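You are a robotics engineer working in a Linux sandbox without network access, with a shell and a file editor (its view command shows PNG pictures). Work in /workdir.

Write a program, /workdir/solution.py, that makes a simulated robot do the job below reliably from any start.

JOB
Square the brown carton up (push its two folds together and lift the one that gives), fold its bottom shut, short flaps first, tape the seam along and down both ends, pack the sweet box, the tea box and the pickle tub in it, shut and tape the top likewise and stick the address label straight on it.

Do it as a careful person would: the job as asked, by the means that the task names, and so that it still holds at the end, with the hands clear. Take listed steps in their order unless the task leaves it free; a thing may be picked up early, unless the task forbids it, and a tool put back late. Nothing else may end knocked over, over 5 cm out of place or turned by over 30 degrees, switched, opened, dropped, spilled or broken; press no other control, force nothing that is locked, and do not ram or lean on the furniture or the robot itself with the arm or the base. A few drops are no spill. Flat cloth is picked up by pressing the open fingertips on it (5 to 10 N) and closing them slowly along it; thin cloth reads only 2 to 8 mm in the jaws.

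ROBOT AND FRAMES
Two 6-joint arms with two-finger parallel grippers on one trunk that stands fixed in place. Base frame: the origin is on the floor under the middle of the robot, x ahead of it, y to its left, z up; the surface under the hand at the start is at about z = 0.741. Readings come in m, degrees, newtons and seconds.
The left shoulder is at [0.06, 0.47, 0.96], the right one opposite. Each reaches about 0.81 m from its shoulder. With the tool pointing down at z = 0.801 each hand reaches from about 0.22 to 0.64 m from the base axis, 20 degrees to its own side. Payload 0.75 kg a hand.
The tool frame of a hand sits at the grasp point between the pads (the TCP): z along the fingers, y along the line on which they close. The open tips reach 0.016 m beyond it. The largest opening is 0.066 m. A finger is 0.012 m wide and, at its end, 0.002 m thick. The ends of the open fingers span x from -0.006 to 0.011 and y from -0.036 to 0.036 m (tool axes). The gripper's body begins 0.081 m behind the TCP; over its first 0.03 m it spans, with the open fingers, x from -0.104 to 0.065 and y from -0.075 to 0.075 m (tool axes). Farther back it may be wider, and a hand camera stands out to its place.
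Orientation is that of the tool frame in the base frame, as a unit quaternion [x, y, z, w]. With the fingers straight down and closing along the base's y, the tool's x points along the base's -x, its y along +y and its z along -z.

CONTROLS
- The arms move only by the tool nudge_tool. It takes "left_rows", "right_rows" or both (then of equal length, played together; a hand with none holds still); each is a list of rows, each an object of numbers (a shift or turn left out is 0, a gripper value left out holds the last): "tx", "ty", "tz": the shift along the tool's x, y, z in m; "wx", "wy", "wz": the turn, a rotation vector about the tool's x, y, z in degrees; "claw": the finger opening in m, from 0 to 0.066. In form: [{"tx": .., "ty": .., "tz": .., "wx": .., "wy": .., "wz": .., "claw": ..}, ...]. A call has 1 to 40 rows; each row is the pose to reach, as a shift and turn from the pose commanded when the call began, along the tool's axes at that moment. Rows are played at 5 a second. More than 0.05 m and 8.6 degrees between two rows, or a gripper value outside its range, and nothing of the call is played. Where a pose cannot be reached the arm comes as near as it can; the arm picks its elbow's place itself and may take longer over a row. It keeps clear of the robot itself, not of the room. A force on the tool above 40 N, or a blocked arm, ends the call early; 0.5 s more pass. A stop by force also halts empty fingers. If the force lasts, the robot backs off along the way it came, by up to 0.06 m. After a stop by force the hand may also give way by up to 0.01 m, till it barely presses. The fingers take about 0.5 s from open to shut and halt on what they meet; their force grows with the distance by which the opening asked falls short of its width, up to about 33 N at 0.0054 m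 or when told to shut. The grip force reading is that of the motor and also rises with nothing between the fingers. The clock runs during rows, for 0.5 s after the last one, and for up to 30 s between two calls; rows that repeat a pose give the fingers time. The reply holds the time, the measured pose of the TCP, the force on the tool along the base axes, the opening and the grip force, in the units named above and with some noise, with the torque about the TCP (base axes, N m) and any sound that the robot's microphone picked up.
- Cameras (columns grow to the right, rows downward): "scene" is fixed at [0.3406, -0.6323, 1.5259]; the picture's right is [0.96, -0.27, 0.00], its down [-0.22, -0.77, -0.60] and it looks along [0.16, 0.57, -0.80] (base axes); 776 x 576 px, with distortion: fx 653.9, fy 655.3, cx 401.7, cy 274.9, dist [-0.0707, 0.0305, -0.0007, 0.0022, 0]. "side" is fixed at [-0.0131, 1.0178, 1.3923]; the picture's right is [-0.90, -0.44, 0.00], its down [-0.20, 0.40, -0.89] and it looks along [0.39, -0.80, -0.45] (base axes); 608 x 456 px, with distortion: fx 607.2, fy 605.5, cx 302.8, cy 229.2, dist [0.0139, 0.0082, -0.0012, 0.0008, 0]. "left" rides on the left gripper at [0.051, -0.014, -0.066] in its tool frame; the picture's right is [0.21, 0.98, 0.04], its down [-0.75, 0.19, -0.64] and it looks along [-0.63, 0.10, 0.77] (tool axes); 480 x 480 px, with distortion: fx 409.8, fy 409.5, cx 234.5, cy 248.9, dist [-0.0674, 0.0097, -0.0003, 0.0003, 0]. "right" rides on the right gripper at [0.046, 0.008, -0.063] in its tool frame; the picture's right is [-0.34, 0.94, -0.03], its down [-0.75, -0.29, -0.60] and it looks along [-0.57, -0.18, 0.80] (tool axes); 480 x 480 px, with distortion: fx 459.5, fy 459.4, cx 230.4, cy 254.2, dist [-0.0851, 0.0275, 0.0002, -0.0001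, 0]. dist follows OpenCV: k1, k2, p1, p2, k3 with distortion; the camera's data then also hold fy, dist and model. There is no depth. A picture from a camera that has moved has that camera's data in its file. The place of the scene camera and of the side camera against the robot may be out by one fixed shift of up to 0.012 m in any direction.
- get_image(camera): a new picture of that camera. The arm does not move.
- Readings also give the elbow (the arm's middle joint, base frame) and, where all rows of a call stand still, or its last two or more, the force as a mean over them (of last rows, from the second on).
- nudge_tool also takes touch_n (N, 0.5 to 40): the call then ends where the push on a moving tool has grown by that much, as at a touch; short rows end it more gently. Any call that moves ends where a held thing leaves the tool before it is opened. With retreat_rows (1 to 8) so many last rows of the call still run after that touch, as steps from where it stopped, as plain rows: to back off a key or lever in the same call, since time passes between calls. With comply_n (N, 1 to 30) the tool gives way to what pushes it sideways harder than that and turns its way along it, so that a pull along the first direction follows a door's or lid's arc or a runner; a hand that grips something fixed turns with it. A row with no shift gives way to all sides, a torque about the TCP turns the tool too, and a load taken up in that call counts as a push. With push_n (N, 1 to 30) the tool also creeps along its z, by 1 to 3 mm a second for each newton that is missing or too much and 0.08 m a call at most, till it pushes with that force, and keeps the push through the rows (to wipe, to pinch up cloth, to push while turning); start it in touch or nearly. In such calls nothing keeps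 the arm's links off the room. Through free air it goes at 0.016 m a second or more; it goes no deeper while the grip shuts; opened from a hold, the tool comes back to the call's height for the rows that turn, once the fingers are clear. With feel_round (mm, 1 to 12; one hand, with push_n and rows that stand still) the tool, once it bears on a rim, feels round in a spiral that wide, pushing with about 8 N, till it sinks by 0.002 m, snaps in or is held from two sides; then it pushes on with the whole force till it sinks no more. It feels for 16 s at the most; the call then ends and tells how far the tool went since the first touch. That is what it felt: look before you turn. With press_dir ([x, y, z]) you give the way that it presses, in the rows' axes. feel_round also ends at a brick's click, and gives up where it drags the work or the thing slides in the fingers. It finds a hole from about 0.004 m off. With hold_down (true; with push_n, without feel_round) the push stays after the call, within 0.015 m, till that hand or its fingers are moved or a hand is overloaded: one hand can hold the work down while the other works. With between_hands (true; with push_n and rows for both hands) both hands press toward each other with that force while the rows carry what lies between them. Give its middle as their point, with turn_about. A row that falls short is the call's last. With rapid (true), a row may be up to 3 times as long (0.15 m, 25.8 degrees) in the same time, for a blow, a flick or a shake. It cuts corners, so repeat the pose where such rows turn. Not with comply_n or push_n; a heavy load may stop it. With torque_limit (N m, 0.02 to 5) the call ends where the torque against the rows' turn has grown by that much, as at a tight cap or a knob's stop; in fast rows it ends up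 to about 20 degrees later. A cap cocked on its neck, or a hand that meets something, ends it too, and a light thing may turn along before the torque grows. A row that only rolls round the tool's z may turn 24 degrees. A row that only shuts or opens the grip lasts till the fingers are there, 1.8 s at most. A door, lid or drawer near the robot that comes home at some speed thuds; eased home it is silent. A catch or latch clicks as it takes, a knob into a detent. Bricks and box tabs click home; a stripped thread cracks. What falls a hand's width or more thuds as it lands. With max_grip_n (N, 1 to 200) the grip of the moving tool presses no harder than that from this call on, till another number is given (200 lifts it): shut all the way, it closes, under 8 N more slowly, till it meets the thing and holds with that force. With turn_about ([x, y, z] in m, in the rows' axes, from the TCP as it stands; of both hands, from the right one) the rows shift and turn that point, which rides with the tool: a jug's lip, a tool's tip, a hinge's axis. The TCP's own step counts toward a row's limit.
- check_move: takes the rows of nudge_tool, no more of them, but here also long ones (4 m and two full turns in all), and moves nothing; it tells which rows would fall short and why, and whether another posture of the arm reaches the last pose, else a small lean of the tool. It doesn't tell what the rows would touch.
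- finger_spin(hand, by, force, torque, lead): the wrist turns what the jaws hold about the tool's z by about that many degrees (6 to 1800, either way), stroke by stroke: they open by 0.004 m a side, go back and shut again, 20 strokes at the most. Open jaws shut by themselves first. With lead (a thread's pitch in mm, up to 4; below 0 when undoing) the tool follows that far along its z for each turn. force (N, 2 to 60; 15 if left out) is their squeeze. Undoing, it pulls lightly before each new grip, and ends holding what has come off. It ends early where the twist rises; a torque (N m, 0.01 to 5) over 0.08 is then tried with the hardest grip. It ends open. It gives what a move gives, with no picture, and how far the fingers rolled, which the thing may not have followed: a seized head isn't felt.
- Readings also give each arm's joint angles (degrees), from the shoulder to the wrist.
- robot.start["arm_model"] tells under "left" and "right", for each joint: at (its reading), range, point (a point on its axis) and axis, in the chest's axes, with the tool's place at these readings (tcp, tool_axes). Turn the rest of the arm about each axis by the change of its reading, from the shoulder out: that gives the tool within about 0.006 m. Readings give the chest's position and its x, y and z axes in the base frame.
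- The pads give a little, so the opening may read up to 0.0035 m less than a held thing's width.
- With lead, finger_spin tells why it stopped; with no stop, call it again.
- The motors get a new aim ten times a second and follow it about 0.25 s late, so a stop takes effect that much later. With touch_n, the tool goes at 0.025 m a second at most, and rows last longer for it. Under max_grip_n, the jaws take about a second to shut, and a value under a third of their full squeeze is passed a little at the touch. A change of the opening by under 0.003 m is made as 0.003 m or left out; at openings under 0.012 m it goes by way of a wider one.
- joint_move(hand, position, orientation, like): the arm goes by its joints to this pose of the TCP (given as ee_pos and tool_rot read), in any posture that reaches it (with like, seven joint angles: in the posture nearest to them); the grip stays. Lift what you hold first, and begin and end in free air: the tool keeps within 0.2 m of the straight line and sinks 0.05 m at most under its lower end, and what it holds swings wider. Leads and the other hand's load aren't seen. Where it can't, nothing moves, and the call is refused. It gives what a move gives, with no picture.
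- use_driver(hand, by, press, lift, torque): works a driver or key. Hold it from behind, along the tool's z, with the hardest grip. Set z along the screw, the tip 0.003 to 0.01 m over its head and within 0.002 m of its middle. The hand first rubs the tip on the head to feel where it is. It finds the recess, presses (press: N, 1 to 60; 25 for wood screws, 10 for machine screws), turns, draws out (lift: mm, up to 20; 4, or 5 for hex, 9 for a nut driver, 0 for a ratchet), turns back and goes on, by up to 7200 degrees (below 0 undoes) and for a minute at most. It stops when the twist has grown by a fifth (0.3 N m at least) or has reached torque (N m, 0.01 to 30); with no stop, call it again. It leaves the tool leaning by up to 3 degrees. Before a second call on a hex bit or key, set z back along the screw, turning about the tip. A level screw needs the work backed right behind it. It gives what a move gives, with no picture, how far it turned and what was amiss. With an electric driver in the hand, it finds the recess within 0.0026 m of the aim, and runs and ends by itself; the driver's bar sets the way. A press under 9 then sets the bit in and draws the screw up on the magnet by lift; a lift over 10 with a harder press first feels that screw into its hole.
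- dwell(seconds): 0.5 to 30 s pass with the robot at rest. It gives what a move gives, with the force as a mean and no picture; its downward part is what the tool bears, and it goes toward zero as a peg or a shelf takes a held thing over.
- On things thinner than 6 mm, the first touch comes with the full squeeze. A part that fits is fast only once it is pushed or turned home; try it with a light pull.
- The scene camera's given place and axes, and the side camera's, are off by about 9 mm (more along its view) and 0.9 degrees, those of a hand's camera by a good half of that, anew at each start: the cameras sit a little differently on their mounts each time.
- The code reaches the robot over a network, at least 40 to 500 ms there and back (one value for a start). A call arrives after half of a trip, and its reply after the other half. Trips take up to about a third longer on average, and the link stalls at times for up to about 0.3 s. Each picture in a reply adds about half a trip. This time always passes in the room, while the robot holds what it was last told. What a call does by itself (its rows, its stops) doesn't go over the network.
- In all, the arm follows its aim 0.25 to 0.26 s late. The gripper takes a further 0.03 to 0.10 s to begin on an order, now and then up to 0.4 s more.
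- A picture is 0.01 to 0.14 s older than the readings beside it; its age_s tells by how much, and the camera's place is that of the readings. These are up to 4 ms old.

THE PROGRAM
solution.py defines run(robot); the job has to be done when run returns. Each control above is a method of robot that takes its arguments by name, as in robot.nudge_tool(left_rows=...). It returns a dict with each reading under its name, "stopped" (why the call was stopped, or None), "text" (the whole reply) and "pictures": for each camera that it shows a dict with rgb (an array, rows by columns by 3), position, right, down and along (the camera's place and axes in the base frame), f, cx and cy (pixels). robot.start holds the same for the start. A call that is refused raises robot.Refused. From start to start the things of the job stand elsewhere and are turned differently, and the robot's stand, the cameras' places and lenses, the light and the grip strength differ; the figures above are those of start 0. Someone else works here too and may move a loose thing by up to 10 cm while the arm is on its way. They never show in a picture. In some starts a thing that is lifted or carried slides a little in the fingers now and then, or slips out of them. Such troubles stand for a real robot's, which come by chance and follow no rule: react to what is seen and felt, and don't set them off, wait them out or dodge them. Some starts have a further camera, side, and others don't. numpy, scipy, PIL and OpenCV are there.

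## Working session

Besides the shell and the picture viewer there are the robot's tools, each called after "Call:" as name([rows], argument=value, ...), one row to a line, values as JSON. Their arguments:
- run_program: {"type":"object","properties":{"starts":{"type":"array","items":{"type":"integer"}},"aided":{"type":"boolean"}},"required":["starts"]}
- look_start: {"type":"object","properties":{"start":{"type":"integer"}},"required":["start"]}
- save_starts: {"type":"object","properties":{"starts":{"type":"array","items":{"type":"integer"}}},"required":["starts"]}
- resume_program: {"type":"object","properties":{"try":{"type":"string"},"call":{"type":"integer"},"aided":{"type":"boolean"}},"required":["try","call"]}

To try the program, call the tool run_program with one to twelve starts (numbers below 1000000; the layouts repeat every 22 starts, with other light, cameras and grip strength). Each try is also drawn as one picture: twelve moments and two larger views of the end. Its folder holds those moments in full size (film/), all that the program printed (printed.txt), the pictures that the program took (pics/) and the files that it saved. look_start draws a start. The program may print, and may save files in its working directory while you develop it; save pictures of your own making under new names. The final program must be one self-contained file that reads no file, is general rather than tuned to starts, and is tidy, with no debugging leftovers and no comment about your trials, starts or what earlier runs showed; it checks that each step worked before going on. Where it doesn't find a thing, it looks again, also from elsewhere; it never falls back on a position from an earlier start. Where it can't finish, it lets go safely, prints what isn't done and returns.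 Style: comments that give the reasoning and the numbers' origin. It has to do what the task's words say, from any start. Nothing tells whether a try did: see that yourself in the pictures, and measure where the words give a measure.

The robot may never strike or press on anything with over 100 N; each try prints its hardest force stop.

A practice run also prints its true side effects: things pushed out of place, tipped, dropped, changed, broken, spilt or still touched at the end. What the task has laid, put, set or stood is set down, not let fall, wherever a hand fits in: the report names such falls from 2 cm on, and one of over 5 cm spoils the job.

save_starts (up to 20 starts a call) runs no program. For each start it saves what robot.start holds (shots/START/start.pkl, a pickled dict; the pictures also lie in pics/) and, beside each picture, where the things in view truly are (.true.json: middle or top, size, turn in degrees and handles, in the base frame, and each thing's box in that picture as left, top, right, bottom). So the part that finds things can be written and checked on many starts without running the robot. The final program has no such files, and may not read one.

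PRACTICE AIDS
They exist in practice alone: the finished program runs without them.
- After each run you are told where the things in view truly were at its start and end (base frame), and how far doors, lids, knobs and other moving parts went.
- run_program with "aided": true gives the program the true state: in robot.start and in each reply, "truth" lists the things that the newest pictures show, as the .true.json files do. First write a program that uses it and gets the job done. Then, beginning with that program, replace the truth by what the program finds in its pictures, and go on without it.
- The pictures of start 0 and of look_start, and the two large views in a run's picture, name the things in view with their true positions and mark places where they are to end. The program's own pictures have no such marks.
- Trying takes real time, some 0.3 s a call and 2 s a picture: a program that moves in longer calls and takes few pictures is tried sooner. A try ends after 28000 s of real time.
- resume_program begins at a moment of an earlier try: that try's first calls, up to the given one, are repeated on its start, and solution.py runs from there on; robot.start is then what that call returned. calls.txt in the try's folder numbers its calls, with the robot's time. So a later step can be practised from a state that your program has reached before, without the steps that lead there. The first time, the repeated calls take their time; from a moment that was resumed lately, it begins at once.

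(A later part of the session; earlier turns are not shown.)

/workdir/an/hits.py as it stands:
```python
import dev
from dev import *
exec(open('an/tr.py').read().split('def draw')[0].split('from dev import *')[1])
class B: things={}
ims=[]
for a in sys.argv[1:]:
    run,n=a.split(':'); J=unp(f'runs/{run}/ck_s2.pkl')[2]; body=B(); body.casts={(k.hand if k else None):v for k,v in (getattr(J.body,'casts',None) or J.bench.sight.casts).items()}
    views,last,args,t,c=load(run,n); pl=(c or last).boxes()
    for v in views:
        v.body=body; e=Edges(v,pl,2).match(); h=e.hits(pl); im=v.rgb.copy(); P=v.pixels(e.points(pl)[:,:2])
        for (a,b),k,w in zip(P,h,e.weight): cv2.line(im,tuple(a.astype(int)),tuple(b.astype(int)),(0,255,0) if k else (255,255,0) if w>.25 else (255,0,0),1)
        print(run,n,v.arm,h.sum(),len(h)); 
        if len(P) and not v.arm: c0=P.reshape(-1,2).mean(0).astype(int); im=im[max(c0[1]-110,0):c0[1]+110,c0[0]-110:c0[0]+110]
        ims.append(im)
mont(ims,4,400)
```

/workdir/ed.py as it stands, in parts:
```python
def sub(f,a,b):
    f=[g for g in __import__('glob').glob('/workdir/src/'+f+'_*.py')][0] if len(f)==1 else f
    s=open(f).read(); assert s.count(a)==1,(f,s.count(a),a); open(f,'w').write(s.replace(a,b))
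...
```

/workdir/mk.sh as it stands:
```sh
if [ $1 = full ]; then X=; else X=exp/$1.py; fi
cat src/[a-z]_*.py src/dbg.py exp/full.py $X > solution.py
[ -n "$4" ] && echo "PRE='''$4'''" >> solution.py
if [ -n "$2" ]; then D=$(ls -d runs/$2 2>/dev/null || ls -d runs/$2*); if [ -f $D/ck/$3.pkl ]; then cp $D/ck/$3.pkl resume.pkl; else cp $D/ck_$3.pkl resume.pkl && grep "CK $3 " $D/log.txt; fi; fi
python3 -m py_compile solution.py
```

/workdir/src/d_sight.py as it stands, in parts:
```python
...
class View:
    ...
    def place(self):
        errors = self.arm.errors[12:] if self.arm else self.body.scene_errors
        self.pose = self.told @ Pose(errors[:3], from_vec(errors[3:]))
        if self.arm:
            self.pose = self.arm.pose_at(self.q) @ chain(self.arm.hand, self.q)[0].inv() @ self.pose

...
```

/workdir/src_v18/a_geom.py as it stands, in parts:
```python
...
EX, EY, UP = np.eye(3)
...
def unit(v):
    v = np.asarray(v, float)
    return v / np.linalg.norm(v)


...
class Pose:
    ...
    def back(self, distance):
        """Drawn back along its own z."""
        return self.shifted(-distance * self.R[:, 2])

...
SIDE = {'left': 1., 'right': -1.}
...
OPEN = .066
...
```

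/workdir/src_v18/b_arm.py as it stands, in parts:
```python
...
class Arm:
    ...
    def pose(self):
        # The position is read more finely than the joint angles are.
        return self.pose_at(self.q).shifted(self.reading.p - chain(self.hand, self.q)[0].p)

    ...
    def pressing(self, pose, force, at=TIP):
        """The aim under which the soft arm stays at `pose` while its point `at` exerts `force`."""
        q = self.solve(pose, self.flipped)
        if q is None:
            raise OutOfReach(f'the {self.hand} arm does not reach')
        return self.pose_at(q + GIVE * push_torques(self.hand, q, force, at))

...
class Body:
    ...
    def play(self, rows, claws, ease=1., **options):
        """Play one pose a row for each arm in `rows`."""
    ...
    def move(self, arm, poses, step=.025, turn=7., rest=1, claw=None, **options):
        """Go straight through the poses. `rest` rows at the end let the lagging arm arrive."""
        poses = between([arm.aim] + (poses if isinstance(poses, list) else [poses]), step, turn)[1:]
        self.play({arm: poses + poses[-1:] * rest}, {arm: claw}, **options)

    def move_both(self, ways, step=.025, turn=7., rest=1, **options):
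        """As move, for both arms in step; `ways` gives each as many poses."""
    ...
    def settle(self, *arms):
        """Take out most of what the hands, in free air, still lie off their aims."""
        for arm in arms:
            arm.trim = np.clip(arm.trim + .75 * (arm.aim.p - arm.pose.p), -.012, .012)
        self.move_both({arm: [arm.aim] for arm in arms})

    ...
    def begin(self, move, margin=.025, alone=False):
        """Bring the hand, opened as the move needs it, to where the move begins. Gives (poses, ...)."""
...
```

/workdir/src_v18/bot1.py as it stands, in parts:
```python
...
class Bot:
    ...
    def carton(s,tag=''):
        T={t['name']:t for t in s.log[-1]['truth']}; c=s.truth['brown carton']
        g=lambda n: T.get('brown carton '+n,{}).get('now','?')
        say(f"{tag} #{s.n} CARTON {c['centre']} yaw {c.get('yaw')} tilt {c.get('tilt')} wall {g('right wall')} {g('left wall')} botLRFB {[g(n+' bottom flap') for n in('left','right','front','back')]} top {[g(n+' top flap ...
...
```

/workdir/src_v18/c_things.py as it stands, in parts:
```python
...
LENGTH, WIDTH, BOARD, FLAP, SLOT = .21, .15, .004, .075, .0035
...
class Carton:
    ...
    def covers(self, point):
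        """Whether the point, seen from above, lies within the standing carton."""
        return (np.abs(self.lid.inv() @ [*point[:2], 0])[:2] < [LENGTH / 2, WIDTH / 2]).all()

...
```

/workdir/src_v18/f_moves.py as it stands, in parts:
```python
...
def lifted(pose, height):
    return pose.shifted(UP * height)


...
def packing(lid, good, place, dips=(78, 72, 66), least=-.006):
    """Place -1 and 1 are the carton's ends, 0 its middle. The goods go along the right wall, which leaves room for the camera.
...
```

```bash
cd /workdir && cat > e_tmp.py <<'EOF'
from ed import sub, cut
sub('h','''        body.move_both({arm: [arm.pressing(b, 3 * unit(b.p - a.p + 1e-6) - 10 * UP) for a, b in zip(way[1:-2], way[2:-1])]
''','''        # Near its shoulder an arm is stiff, and pushing outward it wedges itself. So the hands go by the height that they have felt.
        ways = {arm: [lifted(pose, np.clip(arm.pose.p[2] - way[1].p[2], -.005, .006)) for pose in way] for arm, way in ways.items()}
        body.move_both({arm: [arm.pressing(b, 5 * unit(b.p - a.p + 1e-6) - 11 * UP) for a, b in zip(way[1:-2], way[2:-1])]
''')
sub('f','''[WIDTH / 2 - SIDE[hand] * .155, across, .005]''','''[WIDTH / 2 - SIDE[hand] * .155, across, .007]''')
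sub('h','''    def put_in(self, good, place):
        body, bench, arm, lid = self.body, self.bench, self.left, self.bench.carton.lid
        if bench.carton.covers(good.pose.p):
            return
''','''    def part_packets(self, tub):
        """The empty fingers open where the tub is to stand, and so push the packets clear of that place."""
        body, arm = self.body, self.left
        (high, over, low), _ = body.begin(packing(self.bench.carton.lid, tub, 0))
        body.move(arm, over, claw=.012)
        body.settle(arm)
        with suppress(Stopped):
            body.move(arm, low, step=.014)
        body.play({arm: [arm.aim] * 8}, {arm: np.linspace(.012, OPEN, 8)})
        body.move(arm, [low.back(.025), over, high], step=.015)

    def put_in(self, good, place):
        body, bench, arm, lid = self.body, self.bench, self.left, self.bench.carton.lid
        if bench.carton.covers(good.pose.p):
            return
        if not place:
            self.part_packets(good)
''')
EOF
./py e_tmp.py; ./py an/hits.py 091_start204:501 091_start153:557; grep -n "FINGER\|^BODY" -A3 src/a_geom.py | head -50
```

```text
091_start204 501 left 49 88
091_start204 501 right 41 76
091_start204 501 None 61 101
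091_start153 557 left 26 73
091_start153 557 None 42 85
208:BODY = [Box(Pose(), *extents) for extents in (
209-    ((-.022, .017), (-.076, .076), (-.100, -.076)),
210-    ((.040, .066), (-.028, .028), (-.096, -.064)),
211-    ((.015, .050), (-.020, .020), (-.108, -.085)),
--
218:FINGER = (((-.008, .014), .010, (-.003, .016)), ((-.015, .018), .018, (-.021, -.003)), ((-.023, .021), .026, (-.076, -.021)))
219-TRUNK = [Box(Pose(), (-.4, .18), (-.6, .6), (.77, .835))] + [
220-    Box(Pose((.06, y, 0.)), (-.06, .08), (-.07, .07), (.83, .98)) for y in (-.47, .47)]
221-
--
281:BODY_POINTS = np.concatenate([box.skin(.022) for box in BODY])
282-LINK_RADIUS = .036
283-
284-
--
294:    boxes += [Box(tool, x, (s * opening / 2, s * (opening / 2 + thick)), z) for s in (-1, 1) for x, thick, z in FINGER]
295-    for a, b in ((joints[1], joints[2]), (joints[2], joints[3])):
296-        boxes.append(Box(Pose(a, axes_zx(b - a, axes[1])), (-.04, .04), (-.035, .035), (0, norm(b - a) + .02)))
297-    return boxes
```

View /workdir/v/a.png

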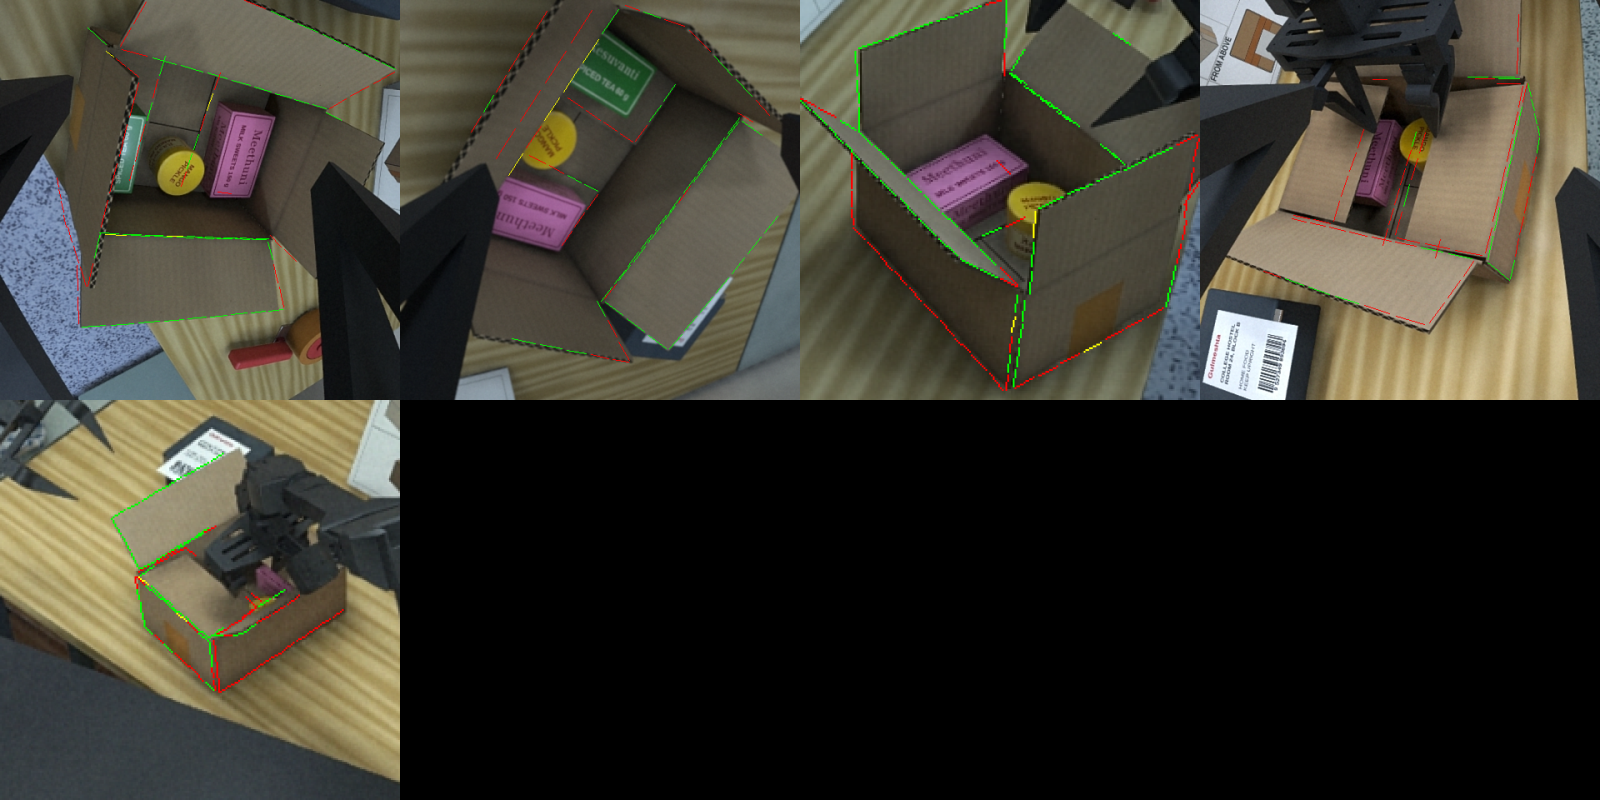

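```bash
cd /workdir && rm -f resume.pkl; sh mk.sh full
```

```text
(no output)
```

Call:
run_program(starts=[305,306,304,312,313,314,315,316,317,318,319,320], aided=true)

```text
start 305: the program ran to its end; ended at 1054 s after 607 calls; force stops 0; side effects: none; picture: runs/095_start305/film.png
truly, at the start (base frame, m): brown carton middle [0.456, -0.063, 0.734], turned -60.0 degrees; sweet box middle [0.429, 0.203, 0.752], turned 83.0 degrees; brown carton inside top [0.417, -0.085, 0.811], turned -60.0 degrees; tea box middle [0.333, 0.299, 0.754], turned 93.0 degrees; pickle tub middle [0.31, 0.132, 0.755], turned -151.0 degrees; address label middle [0.572, 0.173, 0.808], turned -80.0 degrees; brown carton left bottom flap middle [0.367, -0.079, 0.741], turned to 0.0 degrees (shut 90.0, open 0.0); brown carton front bottom flap middle [0.379, -0.107, 0.734], turned to 0.0 degrees (shut 90.0, open 0.0); brown carton left wall middle [0.44, -0.037, 0.741], turned to 2.0 degrees (shut 90.0, open 0.0); brown carton back bottom flap middle [0.453, -0.237, 0.743], turned to 0.0 degrees (shut 90.0, open 0.0); brown carton right bottom flap middle [0.472, -0.261, 0.737], turned to -0.0 degrees (shut 90.0, open 0.0); brown carton back wall middle [0.53, -0.193, 0.743], turned to 178.0 degrees (shut 90.0, open 0.0); brown carton left top flap middle [0.514, 0.006, 0.741], turned to 0.0 degrees (shut 90.0, open 0.0); brown carton right wall middle [0.546, -0.219, 0.737], turned to 2.0 degrees (shut 90.0, open 0.0); label feeder middle [0.598, 0.177, 0.77], turned -80.0 degrees; brown carton front top flap middle [0.532, -0.018, 0.734], turned to 0.0 degrees (shut 90.0, open 0.0)
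truly, at the end (base frame, m): brown carton middle [0.392, -0.11, 0.785], turned 155.0 degrees; sweet box middle [0.484, -0.087, 0.759], turned 66.0 degrees; brown carton inside top [0.425, -0.04, 0.74], turned 155.0 degrees; tea box middle [0.346, -0.029, 0.761], turned 66.0 degrees; pickle tub middle [0.411, -0.073, 0.758], turned 149.0 degrees; address label middle [0.44, -0.011, 0.837], turned -115.0 degrees; roti cloth middle [0.426, 0.519, 0.751], its own corners [[0.424, 0.563, 0.733], [0.46, 0.503, 0.733], [0.376, 0.441, 0.735], [0.379, 0.558, 0.763]], 17% lying open
truly, parts that move: brown carton left bottom flap turns from 90 (shut) to 0 (open) degrees: 0 at the start, -0.3 to 116.2 on the way, 89.7 at the end; brown carton front bottom flap turns from 90 (shut) to 0 (open) degrees: 0 at the start, -1.5 to 90.4 on the way, 90 at the end; brown carton left wall turns from 90 (shut) to 0 (open) degrees: 2 at the start, 2 to 135 on the way, 88.2 at the end; brown carton back bottom flap turns from 90 (shut) to 0 (open) degrees: 0 at the start, -15.8 to 90.9 on the way, 90 at the end; brown carton right bottom flap turns from 90 (shut) to 0 (open) degrees: -0 at the start, -0 to 102.7 on the way, 89.7 at the end; brown carton back wall turns from 90 (shut) to 0 (open) degrees: 178 at the start, 45 to 178 on the way, 91.8 at the end; brown carton left top flap turns from 90 (shut) to 0 (open) degrees: 0 at the start, -1.4 to 103.8 on the way, 90 at the end; brown carton right wall turns from 90 (shut) to 0 (open) degrees: 2 at the start, 2 to 135 on the way, 88.2 at the end

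start 306: the program ran to its end; ended at 1191 s after 671 calls; force stops 0; side effects: none; picture: runs/095_start306/film.png
truly, at the start (base frame, m): brown carton middle [0.361, -0.283, 0.733], turned -121.0 degrees; sweet box middle [0.32, -0.027, 0.748], turned 55.0 degrees; brown carton inside top [0.323, -0.26, 0.809], turned -121.0 degrees; tea box middle [0.398, -0.07, 0.75], turned -12.0 degrees; pickle tub middle [0.434, 0.127, 0.751], turned -97.0 degrees; address label middle [0.55, -0.024, 0.806], turned -84.0 degrees; label feeder middle [0.575, -0.021, 0.768], turned -84.0 degrees; brown carton back top flap middle [0.359, -0.457, 0.742], turned to 0.0 degrees (shut 90.0, open 0.0); brown carton right top flap middle [0.34, -0.481, 0.735], turned to -0.0 degrees (shut 90.0, open 0.0); brown carton back wall middle [0.283, -0.411, 0.742], turned to 178.0 degrees (shut 90.0, open 0.0); brown carton front top flap middle [0.437, -0.329, 0.733], turned to 0.0 degrees (shut 90.0, open 0.0); brown carton right wall middle [0.268, -0.437, 0.735], turned to 2.0 degrees (shut 90.0, open 0.0); brown carton left bottom flap middle [0.304, -0.213, 0.739], turned to 0.0 degrees (shut 90.0, open 0.0); brown carton left top flap middle [0.449, -0.301, 0.739], turned to 0.0 degrees (shut 90.0, open 0.0); brown carton left wall middle [0.376, -0.257, 0.739], turned to 2.0 degrees (shut 90.0, open 0.0); brown carton back bottom flap middle [0.207, -0.365, 0.742], turned to 0.0 degrees (shut 90.0, open 0.0)
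truly, at the end (base frame, m): brown carton middle [0.348, -0.214, 0.783], turned 145.0 degrees; sweet box middle [0.437, -0.201, 0.755], turned 59.0 degrees; brown carton inside top [0.392, -0.151, 0.739], turned 145.0 degrees; tea box middle [0.318, -0.137, 0.757], turned -122.0 degrees; pickle tub middle [0.37, -0.183, 0.754], turned -131.0 degrees; address label middle [0.414, -0.126, 0.836], turned -122.0 degrees; brown carton front top flap middle [0.37, -0.183, 0.834], turned to 90.2 degrees (shut 90.0, open 0.0); brown carton left top flap middle [0.447, -0.19, 0.83], turned to 90.0 degrees (shut 90.0, open 0.0)
truly, parts that move: brown carton back top flap turns from 90 (shut) to 0 (open) degrees: 0 at the start, -87.5 to 90.8 on the way, 90.3 at the end; brown carton right top flap turns from 90 (shut) to 0 (open) degrees: -0 at the start, -0.8 to 115.2 on the way, 90 at the end; brown carton back wall turns from 90 (shut) to 0 (open) degrees: 178 at the start, 45 to 178 on the way, 91.6 at the end; brown carton front top flap turns from 90 (shut) to 0 (open) degrees: 0 at the start, -90.2 to 90.4 on the way, 90.2 at the end; brown carton right wall turns from 90 (shut) to 0 (open) degrees: 2 at the start, 2 to 135 on the way, 88.4 at the end; brown carton left bottom flap turns from 90 (shut) to 0 (open) degrees: 0 at the start, -0.8 to 116.1 on the way, 89.7 at the end; brown carton left top flap turns from 90 (shut) to 0 (open) degrees: 0 at the start, -1.5 to 105 on the way, 90 at the end; brown carton left wall turns from 90 (shut) to 0 (open) degrees: 2 at the start, 2 to 135 on the way, 88.4 at the end

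start 304: the program ran to its end; ended at 1066 s after 622 calls; force stops 0; side effects: none; picture: runs/095_start304/film.png
truly, at the start (base frame, m): brown carton middle [0.46, -0.062, 0.735], turned -84.0 degrees; sweet box middle [0.465, 0.119, 0.751], turned 128.0 degrees; brown carton inside top [0.416, -0.067, 0.812], turned -84.0 degrees; tea box middle [0.392, 0.31, 0.753], turned -70.0 degrees; pickle tub middle [0.324, 0.171, 0.755], turned -152.0 degrees; address label middle [0.587, 0.162, 0.809], turned -79.0 degrees; brown carton left bottom flap middle [0.372, -0.041, 0.742], turned to 0.0 degrees (shut 90.0, open 0.0); brown carton front bottom flap middle [0.372, -0.071, 0.735], turned to 0.0 degrees (shut 90.0, open 0.0); brown carton left wall middle [0.457, -0.032, 0.742], turned to 2.0 degrees (shut 90.0, open 0.0); brown carton back bottom flap middle [0.387, -0.22, 0.744], turned to 0.0 degrees (shut 90.0, open 0.0); brown carton back wall middle [0.475, -0.211, 0.744], turned to 178.0 degrees (shut 90.0, open 0.0); brown carton left top flap middle [0.541, -0.024, 0.742], turned to 0.0 degrees (shut 90.0, open 0.0); brown carton right bottom flap middle [0.394, -0.25, 0.738], turned to -0.0 degrees (shut 90.0, open 0.0); brown carton front top flap middle [0.548, -0.053, 0.735], turned to 0.0 degrees (shut 90.0, open 0.0); brown carton back top flap middle [0.563, -0.202, 0.744], turned to 0.0 degrees (shut 90.0, open 0.0); label feeder middle [0.612, 0.167, 0.771], turned -79.0 degrees
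truly, at the end (base frame, m): brown carton middle [0.365, -0.115, 0.786], turned 155.0 degrees; sweet box middle [0.451, -0.084, 0.759], turned 71.0 degrees; brown carton inside top [0.397, -0.045, 0.741], turned 155.0 degrees; tea box middle [0.317, -0.039, 0.761], turned 69.0 degrees; pickle tub middle [0.383, -0.066, 0.758], turned 131.0 degrees; address label middle [0.411, -0.016, 0.838], turned -114.0 degrees; red tape gun middle [0.455, -0.41, 0.762], turned 57.0 degrees
truly, parts that move: brown carton left bottom flap turns from 90 (shut) to 0 (open) degrees: 0 at the start, -0.5 to 116.5 on the way, 89.7 at the end; brown carton front bottom flap turns from 90 (shut) to 0 (open) degrees: 0 at the start, -1 to 90.4 on the way, 90 at the end; brown carton left wall turns from 90 (shut) to 0 (open) degrees: 2 at the start, 2 to 135 on the way, 88.7 at the end; brown carton back bottom flap turns from 90 (shut) to 0 (open) degrees: 0 at the start, -23.5 to 90.9 on the way, 90 at the end; brown carton back wall turns from 90 (shut) to 0 (open) degrees: 178 at the start, 45 to 178 on the way, 91.3 at the end; brown carton left top flap turns from 90 (shut) to 0 (open) degrees: 0 at the start, -1.5 to 105.2 on the way, 90 at the end; brown carton right bottom flap turns from 90 (shut) to 0 (open) degrees: -0 at the start, -0.1 to 102.3 on the way, 89.7 at the end; brown carton front top flap turns from 90 (shut) to 0 (open) degrees: 0 at the start, -88.1 to 90.4 on the way, 90.2 at the end

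start 312: the program ran to its end; ended at 1052 s after 659 calls; force stops 0; side effects: none; picture: runs/095_start312/film.png
truly, at the start (base frame, m): brown carton middle [0.538, -0.137, 0.746], turned -122.0 degrees; sweet box middle [0.375, 0.117, 0.762], turned -48.0 degrees; brown carton inside top [0.5, -0.113, 0.823], turned -122.0 degrees; tea box middle [0.613, 0.035, 0.764], turned 155.0 degrees; pickle tub middle [0.493, 0.08, 0.766], turned 138.0 degrees; address label middle [0.533, 0.231, 0.82], turned -112.0 degrees; brown carton back bottom flap middle [0.383, -0.217, 0.755], turned to 0.0 degrees (shut 90.0, open 0.0); brown carton right bottom flap middle [0.37, -0.245, 0.749], turned to -0.0 degrees (shut 90.0, open 0.0); brown carton back wall middle [0.458, -0.264, 0.755], turned to 178.0 degrees (shut 90.0, open 0.0); label feeder middle [0.557, 0.221, 0.782], turned -112.0 degrees; brown carton front bottom flap middle [0.462, -0.09, 0.746], turned to 0.0 degrees (shut 90.0, open 0.0); brown carton left bottom flap middle [0.482, -0.066, 0.753], turned to 0.0 degrees (shut 90.0, open 0.0); brown carton back top flap middle [0.534, -0.311, 0.755], turned to 0.0 degrees (shut 90.0, open 0.0); brown carton left wall middle [0.554, -0.111, 0.753], turned to 2.0 degrees (shut 90.0, open 0.0); brown carton front top flap middle [0.613, -0.184, 0.746], turned to 0.0 degrees (shut 90.0, open 0.0); brown carton left top flap middle [0.626, -0.157, 0.753], turned to 0.0 degrees (shut 90.0, open 0.0)
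truly, at the end (base frame, m): brown carton middle [0.415, -0.111, 0.797], turned 148.0 degrees; sweet box middle [0.507, -0.096, 0.769], turned -122.0 degrees; brown carton inside top [0.456, -0.046, 0.752], turned 148.0 degrees; tea box middle [0.382, -0.025, 0.771], turned -115.0 degrees; pickle tub middle [0.44, -0.072, 0.769], turned 103.0 degrees; address label middle [0.474, -0.018, 0.85], turned -121.0 degrees
truly, parts that move: brown carton back bottom flap turns from 90 (shut) to 0 (open) degrees: 0 at the start, -14.7 to 90.6 on the way, 90 at the end; brown carton right bottom flap turns from 90 (shut) to 0 (open) degrees: -0 at the start, -0 to 103.2 on the way, 89.7 at the end; brown carton back wall turns from 90 (shut) to 0 (open) degrees: 178 at the start, 45 to 178 on the way, 91.1 at the end; brown carton front bottom flap turns from 90 (shut) to 0 (open) degrees: 0 at the start, -0.5 to 90.4 on the way, 90 at the end; brown carton left bottom flap turns from 90 (shut) to 0 (open) degrees: 0 at the start, -1.2 to 116.1 on the way, 89.7 at the end; brown carton back top flap turns from 90 (shut) to 0 (open) degrees: 0 at the start, -88.2 to 90.5 on the way, 90.3 at the end; brown carton left wall turns from 90 (shut) to 0 (open) degrees: 2 at the start, 2 to 135 on the way, 88.9 at the end; brown carton front top flap turns from 90 (shut) to 0 (open) degrees: 0 at the start, -90.1 to 90.4 on the way, 90.2 at the end

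start 313: the program ran to its end; ended at 961 s after 576 calls; force stops 0; side effects: none; picture: runs/095_start313/film.png
truly, at the start (base frame, m): brown carton middle [0.46, -0.073, 0.741], turned -63.0 degrees; sweet box middle [0.355, 0.15, 0.758], turned 68.0 degrees; brown carton inside top [0.42, -0.093, 0.818], turned -63.0 degrees; tea box middle [0.459, 0.303, 0.76], turned 101.0 degrees; pickle tub middle [0.37, 0.286, 0.76], turned 48.0 degrees; address label middle [0.635, 0.13, 0.815], turned -61.0 degrees; brown carton left bottom flap middle [0.371, -0.085, 0.748], turned to 0.0 degrees (shut 90.0, open 0.0); brown carton front bottom flap middle [0.381, -0.113, 0.741], turned to 0.0 degrees (shut 90.0, open 0.0); brown carton left wall middle [0.446, -0.046, 0.748], turned to 2.0 degrees (shut 90.0, open 0.0); brown carton back bottom flap middle [0.449, -0.247, 0.75], turned to 0.0 degrees (shut 90.0, open 0.0); brown carton right bottom flap middle [0.467, -0.272, 0.744], turned to -0.0 degrees (shut 90.0, open 0.0); brown carton back wall middle [0.528, -0.206, 0.75], turned to 178.0 degrees (shut 90.0, open 0.0); brown carton left top flap middle [0.522, -0.007, 0.748], turned to 0.0 degrees (shut 90.0, open 0.0); brown carton front top flap middle [0.539, -0.032, 0.741], turned to 0.0 degrees (shut 90.0, open 0.0); brown carton right wall middle [0.542, -0.233, 0.744], turned to 2.0 degrees (shut 90.0, open 0.0); brown carton back top flap middle [0.607, -0.166, 0.75], turned to 0.0 degrees (shut 90.0, open 0.0)
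truly, at the end (base frame, m): brown carton middle [0.397, -0.109, 0.792], turned 156.0 degrees; sweet box middle [0.488, -0.082, 0.765], turned 71.0 degrees; brown carton inside top [0.428, -0.038, 0.747], turned 156.0 degrees; tea box middle [0.348, -0.03, 0.768], turned 68.0 degrees; pickle tub middle [0.414, -0.071, 0.763], turned 18.0 degrees; address label middle [0.446, -0.006, 0.845], turned -110.0 degrees
truly, parts that move: brown carton left bottom flap turns from 90 (shut) to 0 (open) degrees: 0 at the start, 0 to 116.9 on the way, 89.7 at the end; brown carton front bottom flap turns from 90 (shut) to 0 (open) degrees: 0 at the start, -1.3 to 90.3 on the way, 90 at the end; brown carton left wall turns from 90 (shut) to 0 (open) degrees: 2 at the start, 2 to 135 on the way, 89 at the end; brown carton back bottom flap turns from 90 (shut) to 0 (open) degrees: 0 at the start, -20.4 to 90.7 on the way, 90 at the end; brown carton right bottom flap turns from 90 (shut) to 0 (open) degrees: -0 at the start, -0 to 103.5 on the way, 89.7 at the end; brown carton back wall turns from 90 (shut) to 0 (open) degrees: 178 at the start, 45 to 178 on the way, 91 at the end; brown carton left top flap turns from 90 (shut) to 0 (open) degrees: 0 at the start, -1.5 to 104.3 on the way, 90 at the end; brown carton front top flap turns from 90 (shut) to 0 (open) degrees: 0 at the start, -87.3 to 90.3 on the way, 90.2 at the end

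start 314: the program ran to its end; ended at 1095 s after 698 calls; force stops 0; side effects: none; picture: runs/095_start314/film.png
truly, at the start (base frame, m): brown carton middle [0.528, -0.147, 0.746], turned -73.0 degrees; sweet box middle [0.396, 0.002, 0.763], turned 3.0 degrees; brown carton inside top [0.485, -0.16, 0.823], turned -73.0 degrees; tea box middle [0.412, 0.262, 0.765], turned -173.0 degrees; pickle tub middle [0.303, 0.136, 0.767], turned -161.0 degrees; address label middle [0.582, 0.144, 0.82], turned -110.0 degrees; brown carton left bottom flap middle [0.438, -0.143, 0.753], turned to 0.0 degrees (shut 90.0, open 0.0); brown carton front bottom flap middle [0.443, -0.173, 0.746], turned to 0.0 degrees (shut 90.0, open 0.0); brown carton back bottom flap middle [0.486, -0.316, 0.755], turned to 0.0 degrees (shut 90.0, open 0.0); brown carton left wall middle [0.519, -0.118, 0.753], turned to 2.0 degrees (shut 90.0, open 0.0); brown carton right bottom flap middle [0.499, -0.344, 0.749], turned to -0.0 degrees (shut 90.0, open 0.0); brown carton back wall middle [0.571, -0.29, 0.755], turned to 178.0 degrees (shut 90.0, open 0.0); brown carton right wall middle [0.58, -0.319, 0.749], turned to 2.0 degrees (shut 90.0, open 0.0); brown carton left top flap middle [0.6, -0.093, 0.753], turned to 0.0 degrees (shut 90.0, open 0.0); brown carton front top flap middle [0.613, -0.121, 0.746], turned to 0.0 degrees (shut 90.0, open 0.0); label feeder middle [0.606, 0.135, 0.782], turned -110.0 degrees
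truly, at the end (base frame, m): brown carton middle [0.374, -0.099, 0.797], turned 157.0 degrees; sweet box middle [0.465, -0.066, 0.77], turned -110.0 degrees; brown carton inside top [0.404, -0.029, 0.752], turned 157.0 degrees; tea box middle [0.323, -0.026, 0.772], turned 72.0 degrees; pickle tub middle [0.394, -0.051, 0.77], turned 163.0 degrees; address label middle [0.419, 0.003, 0.85], turned -111.0 degrees; roti cloth middle [0.409, 0.44, 0.763], its own corners [[0.406, 0.484, 0.745], [0.443, 0.425, 0.745], [0.359, 0.362, 0.747], [0.361, 0.479, 0.775]], 17% lying open
truly, parts that move: brown carton left bottom flap turns from 90 (shut) to 0 (open) degrees: 0 at the start, 0 to 116.2 on the way, 89.7 at the end; brown carton front bottom flap turns from 90 (shut) to 0 (open) degrees: 0 at the start, -2.1 to 90.4 on the way, 90 at the end; brown carton back bottom flap turns from 90 (shut) to 0 (open) degrees: 0 at the start, -22.5 to 90.4 on the way, 90 at the end; brown carton left wall turns from 90 (shut) to 0 (open) degrees: 2 at the start, 2 to 135 on the way, 88.8 at the end; brown carton right bottom flap turns from 90 (shut) to 0 (open) degrees: -0 at the start, -0 to 105.3 on the way, 89.7 at the end; brown carton back wall turns from 90 (shut) to 0 (open) degrees: 178 at the start, 45 to 178 on the way, 91.2 at the end; brown carton right wall turns from 90 (shut) to 0 (open) degrees: 2 at the start, 2 to 135 on the way, 88.8 at the end; brown carton left top flap turns from 90 (shut) to 0 (open) degrees: 0 at the start, -1.4 to 105.2 on the way, 90 at the end

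start 315: the program ran to its end; ended at 1172 s after 694 calls; force stops 0; side effects: none; picture: runs/095_start315/film.png
truly, at the start (base frame, m): brown carton middle [0.36, -0.242, 0.747], turned -69.0 degrees; sweet box middle [0.501, -0.094, 0.763], turned 16.0 degrees; brown carton inside top [0.318, -0.257, 0.823], turned -69.0 degrees; tea box middle [0.351, 0.102, 0.765], turned -169.0 degrees; pickle tub middle [0.323, 0.021, 0.767], turned -96.0 degrees; address label middle [0.506, 0.092, 0.82], turned -59.0 degrees; brown carton front bottom flap middle [0.277, -0.273, 0.747], turned to 0.0 degrees (shut 90.0, open 0.0); brown carton left bottom flap middle [0.27, -0.244, 0.753], turned to 0.0 degrees (shut 90.0, open 0.0); brown carton back bottom flap middle [0.331, -0.413, 0.756], turned to 0.0 degrees (shut 90.0, open 0.0); brown carton left wall middle [0.349, -0.213, 0.753], turned to 2.0 degrees (shut 90.0, open 0.0); brown carton back wall middle [0.414, -0.382, 0.756], turned to 178.0 degrees (shut 90.0, open 0.0); brown carton right bottom flap middle [0.345, -0.44, 0.749], turned to -0.0 degrees (shut 90.0, open 0.0); label feeder middle [0.529, 0.106, 0.782], turned -59.0 degrees; brown carton right wall middle [0.424, -0.41, 0.749], turned to 2.0 degrees (shut 90.0, open 0.0); brown carton front top flap middle [0.443, -0.21, 0.747], turned to 0.0 degrees (shut 90.0, open 0.0); brown carton left top flap middle [0.429, -0.183, 0.753], turned to 0.0 degrees (shut 90.0, open 0.0)
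truly, at the end (base frame, m): brown carton middle [0.344, -0.148, 0.797], turned 153.0 degrees; sweet box middle [0.438, -0.119, 0.771], turned 67.0 degrees; brown carton inside top [0.379, -0.08, 0.753], turned 153.0 degrees; tea box middle [0.298, -0.072, 0.773], turned -116.0 degrees; pickle tub middle [0.362, -0.118, 0.77], turned -127.0 degrees; address label middle [0.396, -0.051, 0.85], turned -115.0 degrees; roti cloth middle [0.437, 0.401, 0.764], its own corners [[0.441, 0.444, 0.746], [0.469, 0.381, 0.746], [0.377, 0.33, 0.748], [0.395, 0.445, 0.776]], 17% lying open; red tape gun middle [0.446, -0.598, 0.774], turned 11.0 degrees
truly, parts that move: brown carton front bottom flap turns from 90 (shut) to 0 (open) degrees: 0 at the start, -2.1 to 90.5 on the way, 90 at the end; brown carton left bottom flap turns from 90 (shut) to 0 (open) degrees: 0 at the start, 0 to 116.2 on the way, 89.7 at the end; brown carton back bottom flap turns from 90 (shut) to 0 (open) degrees: 0 at the start, -22.4 to 90.7 on the way, 90 at the end; brown carton left wall turns from 90 (shut) to 0 (open) degrees: 2 at the start, 2 to 135 on the way, 87.5 at the end; brown carton back wall turns from 90 (shut) to 0 (open) degrees: 178 at the start, 45 to 178 on the way, 92.5 at the end; brown carton right bottom flap turns from 90 (shut) to 0 (open) degrees: -0 at the start, -0 to 102.5 on the way, 89.7 at the end; brown carton right wall turns from 90 (shut) to 0 (open) degrees: 2 at the start, 2 to 135 on the way, 87.5 at the end; brown carton front top flap turns from 90 (shut) to 0 (open) degrees: 0 at the start, -86.8 to 90.4 on the way, 90.2 at the end

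start 316: the program ran to its end; ended at 2028 s after 1273 calls; force stops 0; side effects: none; picture: runs/095_start316/film.png
truly, at the start (base frame, m): brown carton middle [0.351, -0.248, 0.743], turned -106.0 degrees; sweet box middle [0.34, 0.116, 0.759], turned 96.0 degrees; brown carton inside top [0.308, -0.235, 0.82], turned -106.0 degrees; tea box middle [0.413, 0.008, 0.761], turned 146.0 degrees; pickle tub middle [0.288, -0.042, 0.764], turned -104.0 degrees; address label middle [0.539, -0.07, 0.817], turned -96.0 degrees; brown carton left bottom flap middle [0.278, -0.195, 0.75], turned to 0.0 degrees (shut 90.0, open 0.0); leaflet middle [0.577, -0.415, 0.874], turned -99.0 degrees; brown carton back top flap middle [0.395, -0.416, 0.752], turned to 0.0 degrees (shut 90.0, open 0.0); brown carton back wall middle [0.31, -0.392, 0.752], turned to 178.0 degrees (shut 90.0, open 0.0); brown carton right top flap middle [0.383, -0.444, 0.746], turned to -0.0 degrees (shut 90.0, open 0.0); brown carton front bottom flap middle [0.266, -0.223, 0.743], turned to 0.0 degrees (shut 90.0, open 0.0); brown carton left wall middle [0.359, -0.219, 0.75], turned to 2.0 degrees (shut 90.0, open 0.0); brown carton right wall middle [0.301, -0.421, 0.746], turned to 2.0 degrees (shut 90.0, open 0.0); brown carton back bottom flap middle [0.224, -0.367, 0.752], turned to 0.0 degrees (shut 90.0, open 0.0); brown carton right bottom flap middle [0.22, -0.397, 0.746], turned to -0.0 degrees (shut 90.0, open 0.0)
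truly, at the end (base frame, m): brown carton middle [0.304, -0.173, 0.794], turned 124.0 degrees; sweet box middle [0.4, -0.192, 0.766], turned 35.0 degrees; brown carton inside top [0.368, -0.13, 0.749], turned 124.0 degrees; tea box middle [0.306, -0.084, 0.768], turned 36.0 degrees; pickle tub middle [0.342, -0.147, 0.768], turned -44.0 degrees; address label middle [0.539, -0.07, 0.817], turned -96.0 degrees; brown carton front top flap middle [0.329, -0.156, 0.868], turned to 52.1 degrees (shut 90.0, open 0.0); brown carton left top flap middle [0.406, -0.186, 0.842], turned to 87.6 degrees (shut 90.0, open 0.0); leaflet middle [0.577, -0.415, 0.874], turned -99.0 degrees; brown carton left wall middle [0.427, -0.218, 0.794], turned to 89.3 degrees (shut 90.0, open 0.0)
truly, parts that move: brown carton left bottom flap turns from 90 (shut) to 0 (open) degrees: 0 at the start, -0.2 to 115.5 on the way, 89.7 at the end; brown carton back top flap turns from 90 (shut) to 0 (open) degrees: 0 at the start, -86.8 to 91.2 on the way, 52.2 at the end; brown carton back wall turns from 90 (shut) to 0 (open) degrees: 178 at the start, 45 to 178 on the way, 90.7 at the end; brown carton right top flap turns from 90 (shut) to 0 (open) degrees: -0 at the start, -0.1 to 116.5 on the way, 87.6 at the end; brown carton front bottom flap turns from 90 (shut) to 0 (open) degrees: 0 at the start, -0.9 to 90.4 on the way, 90 at the end; brown carton left wall turns from 90 (shut) to 0 (open) degrees: 2 at the start, 2 to 135 on the way, 89.3 at the end; brown carton right wall turns from 90 (shut) to 0 (open) degrees: 2 at the start, 2 to 135 on the way, 89.3 at the end; brown carton back bottom flap turns from 90 (shut) to 0 (open) degrees: 0 at the start, -0.4 to 90.8 on the way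, 90 at the end

start 317: the program ran to its end; ended at 970 s after 576 calls; force stops 0; side effects: none; picture: runs/095_start317/film.png
truly, at the start (base frame, m): brown carton middle [0.508, -0.109, 0.735], turned -87.0 degrees; sweet box middle [0.395, 0.14, 0.751], turned 94.0 degrees; brown carton inside top [0.464, -0.112, 0.811], turned -87.0 degrees; tea box middle [0.48, 0.126, 0.753], turned 64.0 degrees; pickle tub middle [0.46, 0.28, 0.755], turned -17.0 degrees; address label middle [0.644, 0.198, 0.808], turned -82.0 degrees; brown carton front bottom flap middle [0.42, -0.114, 0.735], turned to 0.0 degrees (shut 90.0, open 0.0); brown carton left bottom flap middle [0.422, -0.084, 0.741], turned to 0.0 degrees (shut 90.0, open 0.0); brown carton back bottom flap middle [0.428, -0.264, 0.744], turned to 0.0 degrees (shut 90.0, open 0.0); brown carton right bottom flap middle [0.433, -0.293, 0.737], turned to -0.0 degrees (shut 90.0, open 0.0); brown carton left wall middle [0.507, -0.079, 0.741], turned to 2.0 degrees (shut 90.0, open 0.0); brown carton back wall middle [0.517, -0.259, 0.744], turned to 178.0 degrees (shut 90.0, open 0.0); brown carton right wall middle [0.518, -0.289, 0.737], turned to 2.0 degrees (shut 90.0, open 0.0); brown carton left top flap middle [0.592, -0.074, 0.741], turned to 0.0 degrees (shut 90.0, open 0.0); brown carton front top flap middle [0.597, -0.104, 0.735], turned to 0.0 degrees (shut 90.0, open 0.0); brown carton back top flap middle [0.605, -0.254, 0.744], turned to 0.0 degrees (shut 90.0, open 0.0)
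truly, at the end (base frame, m): brown carton middle [0.464, -0.039, 0.785], turned -120.0 degrees; sweet box middle [0.409, 0.069, 0.758], turned 151.0 degrees; brown carton inside top [0.397, 0.0, 0.741], turned -120.0 degrees; tea box middle [0.34, -0.042, 0.76], turned 109.0 degrees; pickle tub middle [0.406, -0.024, 0.76], turned -22.0 degrees; address label middle [0.644, 0.198, 0.808], turned -82.0 degrees
truly, parts that move: brown carton front bottom flap turns from 90 (shut) to 0 (open) degrees: 0 at the start, -1.5 to 90.4 on the way, 90.1 at the end; brown carton left bottom flap turns from 90 (shut) to 0 (open) degrees: 0 at the start, -1.8 to 117 on the way, 89.8 at the end; brown carton back bottom flap turns from 90 (shut) to 0 (open) degrees: 0 at the start, -21.1 to 90.4 on the way, 90.1 at the end; brown carton right bottom flap turns from 90 (shut) to 0 (open) degrees: -0 at the start, -0.1 to 109.1 on the way, 89.8 at the end; brown carton left wall turns from 90 (shut) to 0 (open) degrees: 2 at the start, 2 to 135 on the way, 87.4 at the end; brown carton back wall turns from 90 (shut) to 0 (open) degrees: 178 at the start, 45 to 178 on the way, 92.6 at the end; brown carton right wall turns from 90 (shut) to 0 (open) degrees: 2 at the start, 2 to 135 on the way, 87.4 at the end; brown carton left top flap turns from 90 (shut) to 0 (open) degrees: 0 at the start, -1.4 to 0 on the way, -1.1 at the end

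start 318: the program ran to its end; ended at 1099 s after 675 calls; force stops 0; side effects: none; picture: runs/095_start318/film.png
truly, at the start (base frame, m): brown carton middle [0.44, -0.124, 0.75], turned -70.0 degrees; sweet box middle [0.347, 0.195, 0.767], turned 82.0 degrees; brown carton inside top [0.398, -0.139, 0.826], turned -70.0 degrees; tea box middle [0.506, 0.201, 0.769], turned -98.0 degrees; pickle tub middle [0.495, 0.109, 0.769], turned -91.0 degrees; address label middle [0.652, 0.166, 0.823], turned -78.0 degrees; brown carton left bottom flap middle [0.35, -0.125, 0.756], turned to 0.0 degrees (shut 90.0, open 0.0); brown carton front bottom flap middle [0.356, -0.154, 0.75], turned to 0.0 degrees (shut 90.0, open 0.0); brown carton left wall middle [0.43, -0.096, 0.756], turned to 2.0 degrees (shut 90.0, open 0.0); brown carton left top flap middle [0.51, -0.067, 0.756], turned to 0.0 degrees (shut 90.0, open 0.0); brown carton back bottom flap middle [0.407, -0.295, 0.759], turned to 0.0 degrees (shut 90.0, open 0.0); brown carton front top flap middle [0.524, -0.094, 0.75], turned to 0.0 degrees (shut 90.0, open 0.0); brown carton back wall middle [0.491, -0.265, 0.759], turned to 178.0 degrees (shut 90.0, open 0.0); brown carton right bottom flap middle [0.421, -0.322, 0.752], turned to -0.0 degrees (shut 90.0, open 0.0); brown carton right wall middle [0.501, -0.293, 0.752], turned to 2.0 degrees (shut 90.0, open 0.0); brown carton back top flap middle [0.575, -0.235, 0.759], turned to 0.0 degrees (shut 90.0, open 0.0)
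truly, at the end (base frame, m): brown carton middle [0.431, -0.1, 0.8], turned 148.0 degrees; sweet box middle [0.519, -0.09, 0.774], turned 57.0 degrees; brown carton inside top [0.472, -0.035, 0.756], turned 148.0 degrees; tea box middle [0.396, -0.005, 0.776], turned -121.0 degrees; pickle tub middle [0.45, -0.066, 0.773], turned -136.0 degrees; address label middle [0.489, -0.012, 0.853], turned -122.0 degrees; roti cloth middle [0.454, 0.511, 0.767], its own corners [[0.451, 0.555, 0.749], [0.489, 0.497, 0.749], [0.406, 0.432, 0.751], [0.406, 0.549, 0.779]], 17% lying open
truly, parts that move: brown carton left bottom flap turns from 90 (shut) to 0 (open) degrees: 0 at the start, -1.1 to 116.8 on the way, 89.7 at the end; brown carton front bottom flap turns from 90 (shut) to 0 (open) degrees: 0 at the start, -1.5 to 90.4 on the way, 90 at the end; brown carton left wall turns from 90 (shut) to 0 (open) degrees: 2 at the start, 2 to 135 on the way, 88.6 at the end; brown carton left top flap turns from 90 (shut) to 0 (open) degrees: 0 at the start, -1.5 to 106.1 on the way, 90 at the end; brown carton back bottom flap turns from 90 (shut) to 0 (open) degrees: 0 at the start, -24.5 to 90.8 on the way, 90 at the end; brown carton front top flap turns from 90 (shut) to 0 (open) degrees: 0 at the start, -91.9 to 90.4 on the way, 90.2 at the end; brown carton back wall turns from 90 (shut) to 0 (open) degrees: 178 at the start, 45 to 178 on the way, 91.4 at the end; brown carton right bottom flap turns from 90 (shut) to 0 (open) degrees: -0 at the start, -0.1 to 104.1 on the way, 89.7 at the end

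start 319: the program ran to its end; ended at 1278 s after 701 calls; force stops 0; side effects: none; picture: runs/095_start319/film.png
truly, at the start (base frame, m): sweet box middle [0.328, 0.031, 0.76], turned -95.0 degrees; brown carton inside top [0.258, -0.256, 0.821], turned -80.0 degrees; tea box middle [0.39, -0.083, 0.762], turned -127.0 degrees; pickle tub middle [0.402, 0.139, 0.764], turned 158.0 degrees; address label middle [0.588, -0.056, 0.818], turned -94.0 degrees; brown carton right top flap middle [0.416, -0.412, 0.747], turned to -0.0 degrees (shut 90.0, open 0.0); leaflet middle [0.679, -0.404, 0.876], turned -109.0 degrees; brown carton back top flap middle [0.414, -0.381, 0.754], turned to 0.0 degrees (shut 90.0, open 0.0); brown carton right wall middle [0.332, -0.426, 0.747], turned to 2.0 degrees (shut 90.0, open 0.0); brown carton back wall middle [0.327, -0.396, 0.754], turned to 178.0 degrees (shut 90.0, open 0.0); red tape gun middle [0.311, -0.605, 0.772], turned -43.0 degrees; brown carton right bottom flap middle [0.248, -0.44, 0.747], turned to -0.0 degrees (shut 90.0, open 0.0); brown carton back bottom flap middle [0.239, -0.411, 0.754], turned to 0.0 degrees (shut 90.0, open 0.0); brown carton front top flap middle [0.389, -0.234, 0.745], turned to 0.0 degrees (shut 90.0, open 0.0); roti cloth middle [0.543, 0.356, 0.761], its own corners [[0.557, 0.397, 0.743], [0.57, 0.329, 0.743], [0.469, 0.3, 0.745], [0.513, 0.409, 0.774]], 17% lying open; brown carton left top flap middle [0.38, -0.205, 0.751], turned to 0.0 degrees (shut 90.0, open 0.0)
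truly, at the end (base frame, m): brown carton middle [0.348, -0.205, 0.795], turned 154.0 degrees; sweet box middle [0.435, -0.181, 0.767], turned -115.0 degrees; brown carton inside top [0.382, -0.137, 0.751], turned 154.0 degrees; tea box middle [0.3, -0.126, 0.769], turned -113.0 degrees; pickle tub middle [0.367, -0.165, 0.768], turned 122.0 degrees; address label middle [0.399, -0.108, 0.848], turned -116.0 degrees; red tape gun middle [0.316, -0.588, 0.772], turned -35.0 degrees; brown carton front top flap middle [0.365, -0.171, 0.846], turned to 90.2 degrees (shut 90.0, open 0.0); brown carton left top flap middle [0.44, -0.167, 0.842], turned to 90.0 degrees (shut 90.0, open 0.0)
truly, parts that move: brown carton right top flap turns from 90 (shut) to 0 (open) degrees: -0 at the start, -0 to 115 on the way, 90 at the end; brown carton back top flap turns from 90 (shut) to 0 (open) degrees: 0 at the start, -90.5 to 90.8 on the way, 90.3 at the end; brown carton right wall turns from 90 (shut) to 0 (open) degrees: 2 at the start, 2 to 135 on the way, 87.9 at the end; brown carton back wall turns from 90 (shut) to 0 (open) degrees: 178 at the start, 45 to 178 on the way, 92.1 at the end; brown carton right bottom flap turns from 90 (shut) to 0 (open) degrees: -0 at the start, -0 to 101.7 on the way, 89.7 at the end; brown carton back bottom flap turns from 90 (shut) to 0 (open) degrees: 0 at the start, -14.8 to 90.7 on the way, 90 at the end; brown carton front top flap turns from 90 (shut) to 0 (open) degrees: 0 at the start, -87.9 to 90.4 on the way, 90.2 at the end; brown carton left top flap turns from 90 (shut) to 0 (open) degrees: 0 at the start, -1.4 to 100.6 on the way, 90 at the end

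start 320: the program ran to its end; ended at 1020 s after 612 calls; force stops 0; side effects: none; picture: runs/095_start320/film.png
truly, at the start (base frame, m): brown carton middle [0.521, -0.136, 0.739], turned -100.0 degrees; sweet box middle [0.503, 0.224, 0.755], turned 171.0 degrees; brown carton inside top [0.477, -0.128, 0.816], turned -100.0 degrees; tea box middle [0.677, 0.255, 0.757], turned -166.0 degrees; pickle tub middle [0.443, 0.086, 0.758], turned -101.0 degrees; address label middle [0.617, 0.14, 0.813], turned -81.0 degrees; brown carton left bottom flap middle [0.443, -0.092, 0.746], turned to 0.0 degrees (shut 90.0, open 0.0); brown carton front bottom flap middle [0.434, -0.121, 0.739], turned to 0.0 degrees (shut 90.0, open 0.0); brown carton back bottom flap middle [0.409, -0.269, 0.748], turned to 0.0 degrees (shut 90.0, open 0.0); label feeder middle [0.643, 0.144, 0.775], turned -81.0 degrees; brown carton left wall middle [0.526, -0.106, 0.746], turned to 2.0 degrees (shut 90.0, open 0.0); brown carton right bottom flap middle [0.408, -0.299, 0.742], turned to -0.0 degrees (shut 90.0, open 0.0); brown carton back wall middle [0.496, -0.284, 0.748], turned to 178.0 degrees (shut 90.0, open 0.0); brown carton right wall middle [0.491, -0.313, 0.742], turned to 2.0 degrees (shut 90.0, open 0.0); brown carton left top flap middle [0.61, -0.12, 0.746], turned to 0.0 degrees (shut 90.0, open 0.0); brown carton front top flap middle [0.609, -0.151, 0.739], turned to 0.0 degrees (shut 90.0, open 0.0)
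truly, at the end (base frame, m): brown carton middle [0.421, -0.104, 0.79], turned 145.0 degrees; sweet box middle [0.51, -0.088, 0.762], turned 56.0 degrees; brown carton inside top [0.465, -0.041, 0.745], turned 145.0 degrees; pickle tub middle [0.444, -0.066, 0.761], turned -94.0 degrees; address label middle [0.487, -0.015, 0.842], turned -124.0 degrees
truly, parts that move: brown carton left bottom flap turns from 90 (shut) to 0 (open) degrees: 0 at the start, 0 to 116.1 on the way, 89.7 at the end; brown carton front bottom flap turns from 90 (shut) to 0 (open) degrees: 0 at the start, -1.8 to 90.4 on the way, 90 at the end; brown carton back bottom flap turns from 90 (shut) to 0 (open) degrees: 0 at the start, -23.9 to 90.7 on the way, 90 at the end; brown carton left wall turns from 90 (shut) to 0 (open) degrees: 2 at the start, 2 to 135 on the way, 87.5 at the end; brown carton right bottom flap turns from 90 (shut) to 0 (open) degrees: -0 at the start, -0 to 107.3 on the way, 89.7 at the end; brown carton back wall turns from 90 (shut) to 0 (open) degrees: 178 at the start, 45 to 178 on the way, 92.5 at the end; brown carton right wall turns from 90 (shut) to 0 (open) degrees: 2 at the start, 2 to 135 on the way, 87.5 at the end; brown carton left top flap turns from 90 (shut) to 0 (open) degrees: 0 at the start, -1.5 to 105.9 on the way, 90 at the end
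```

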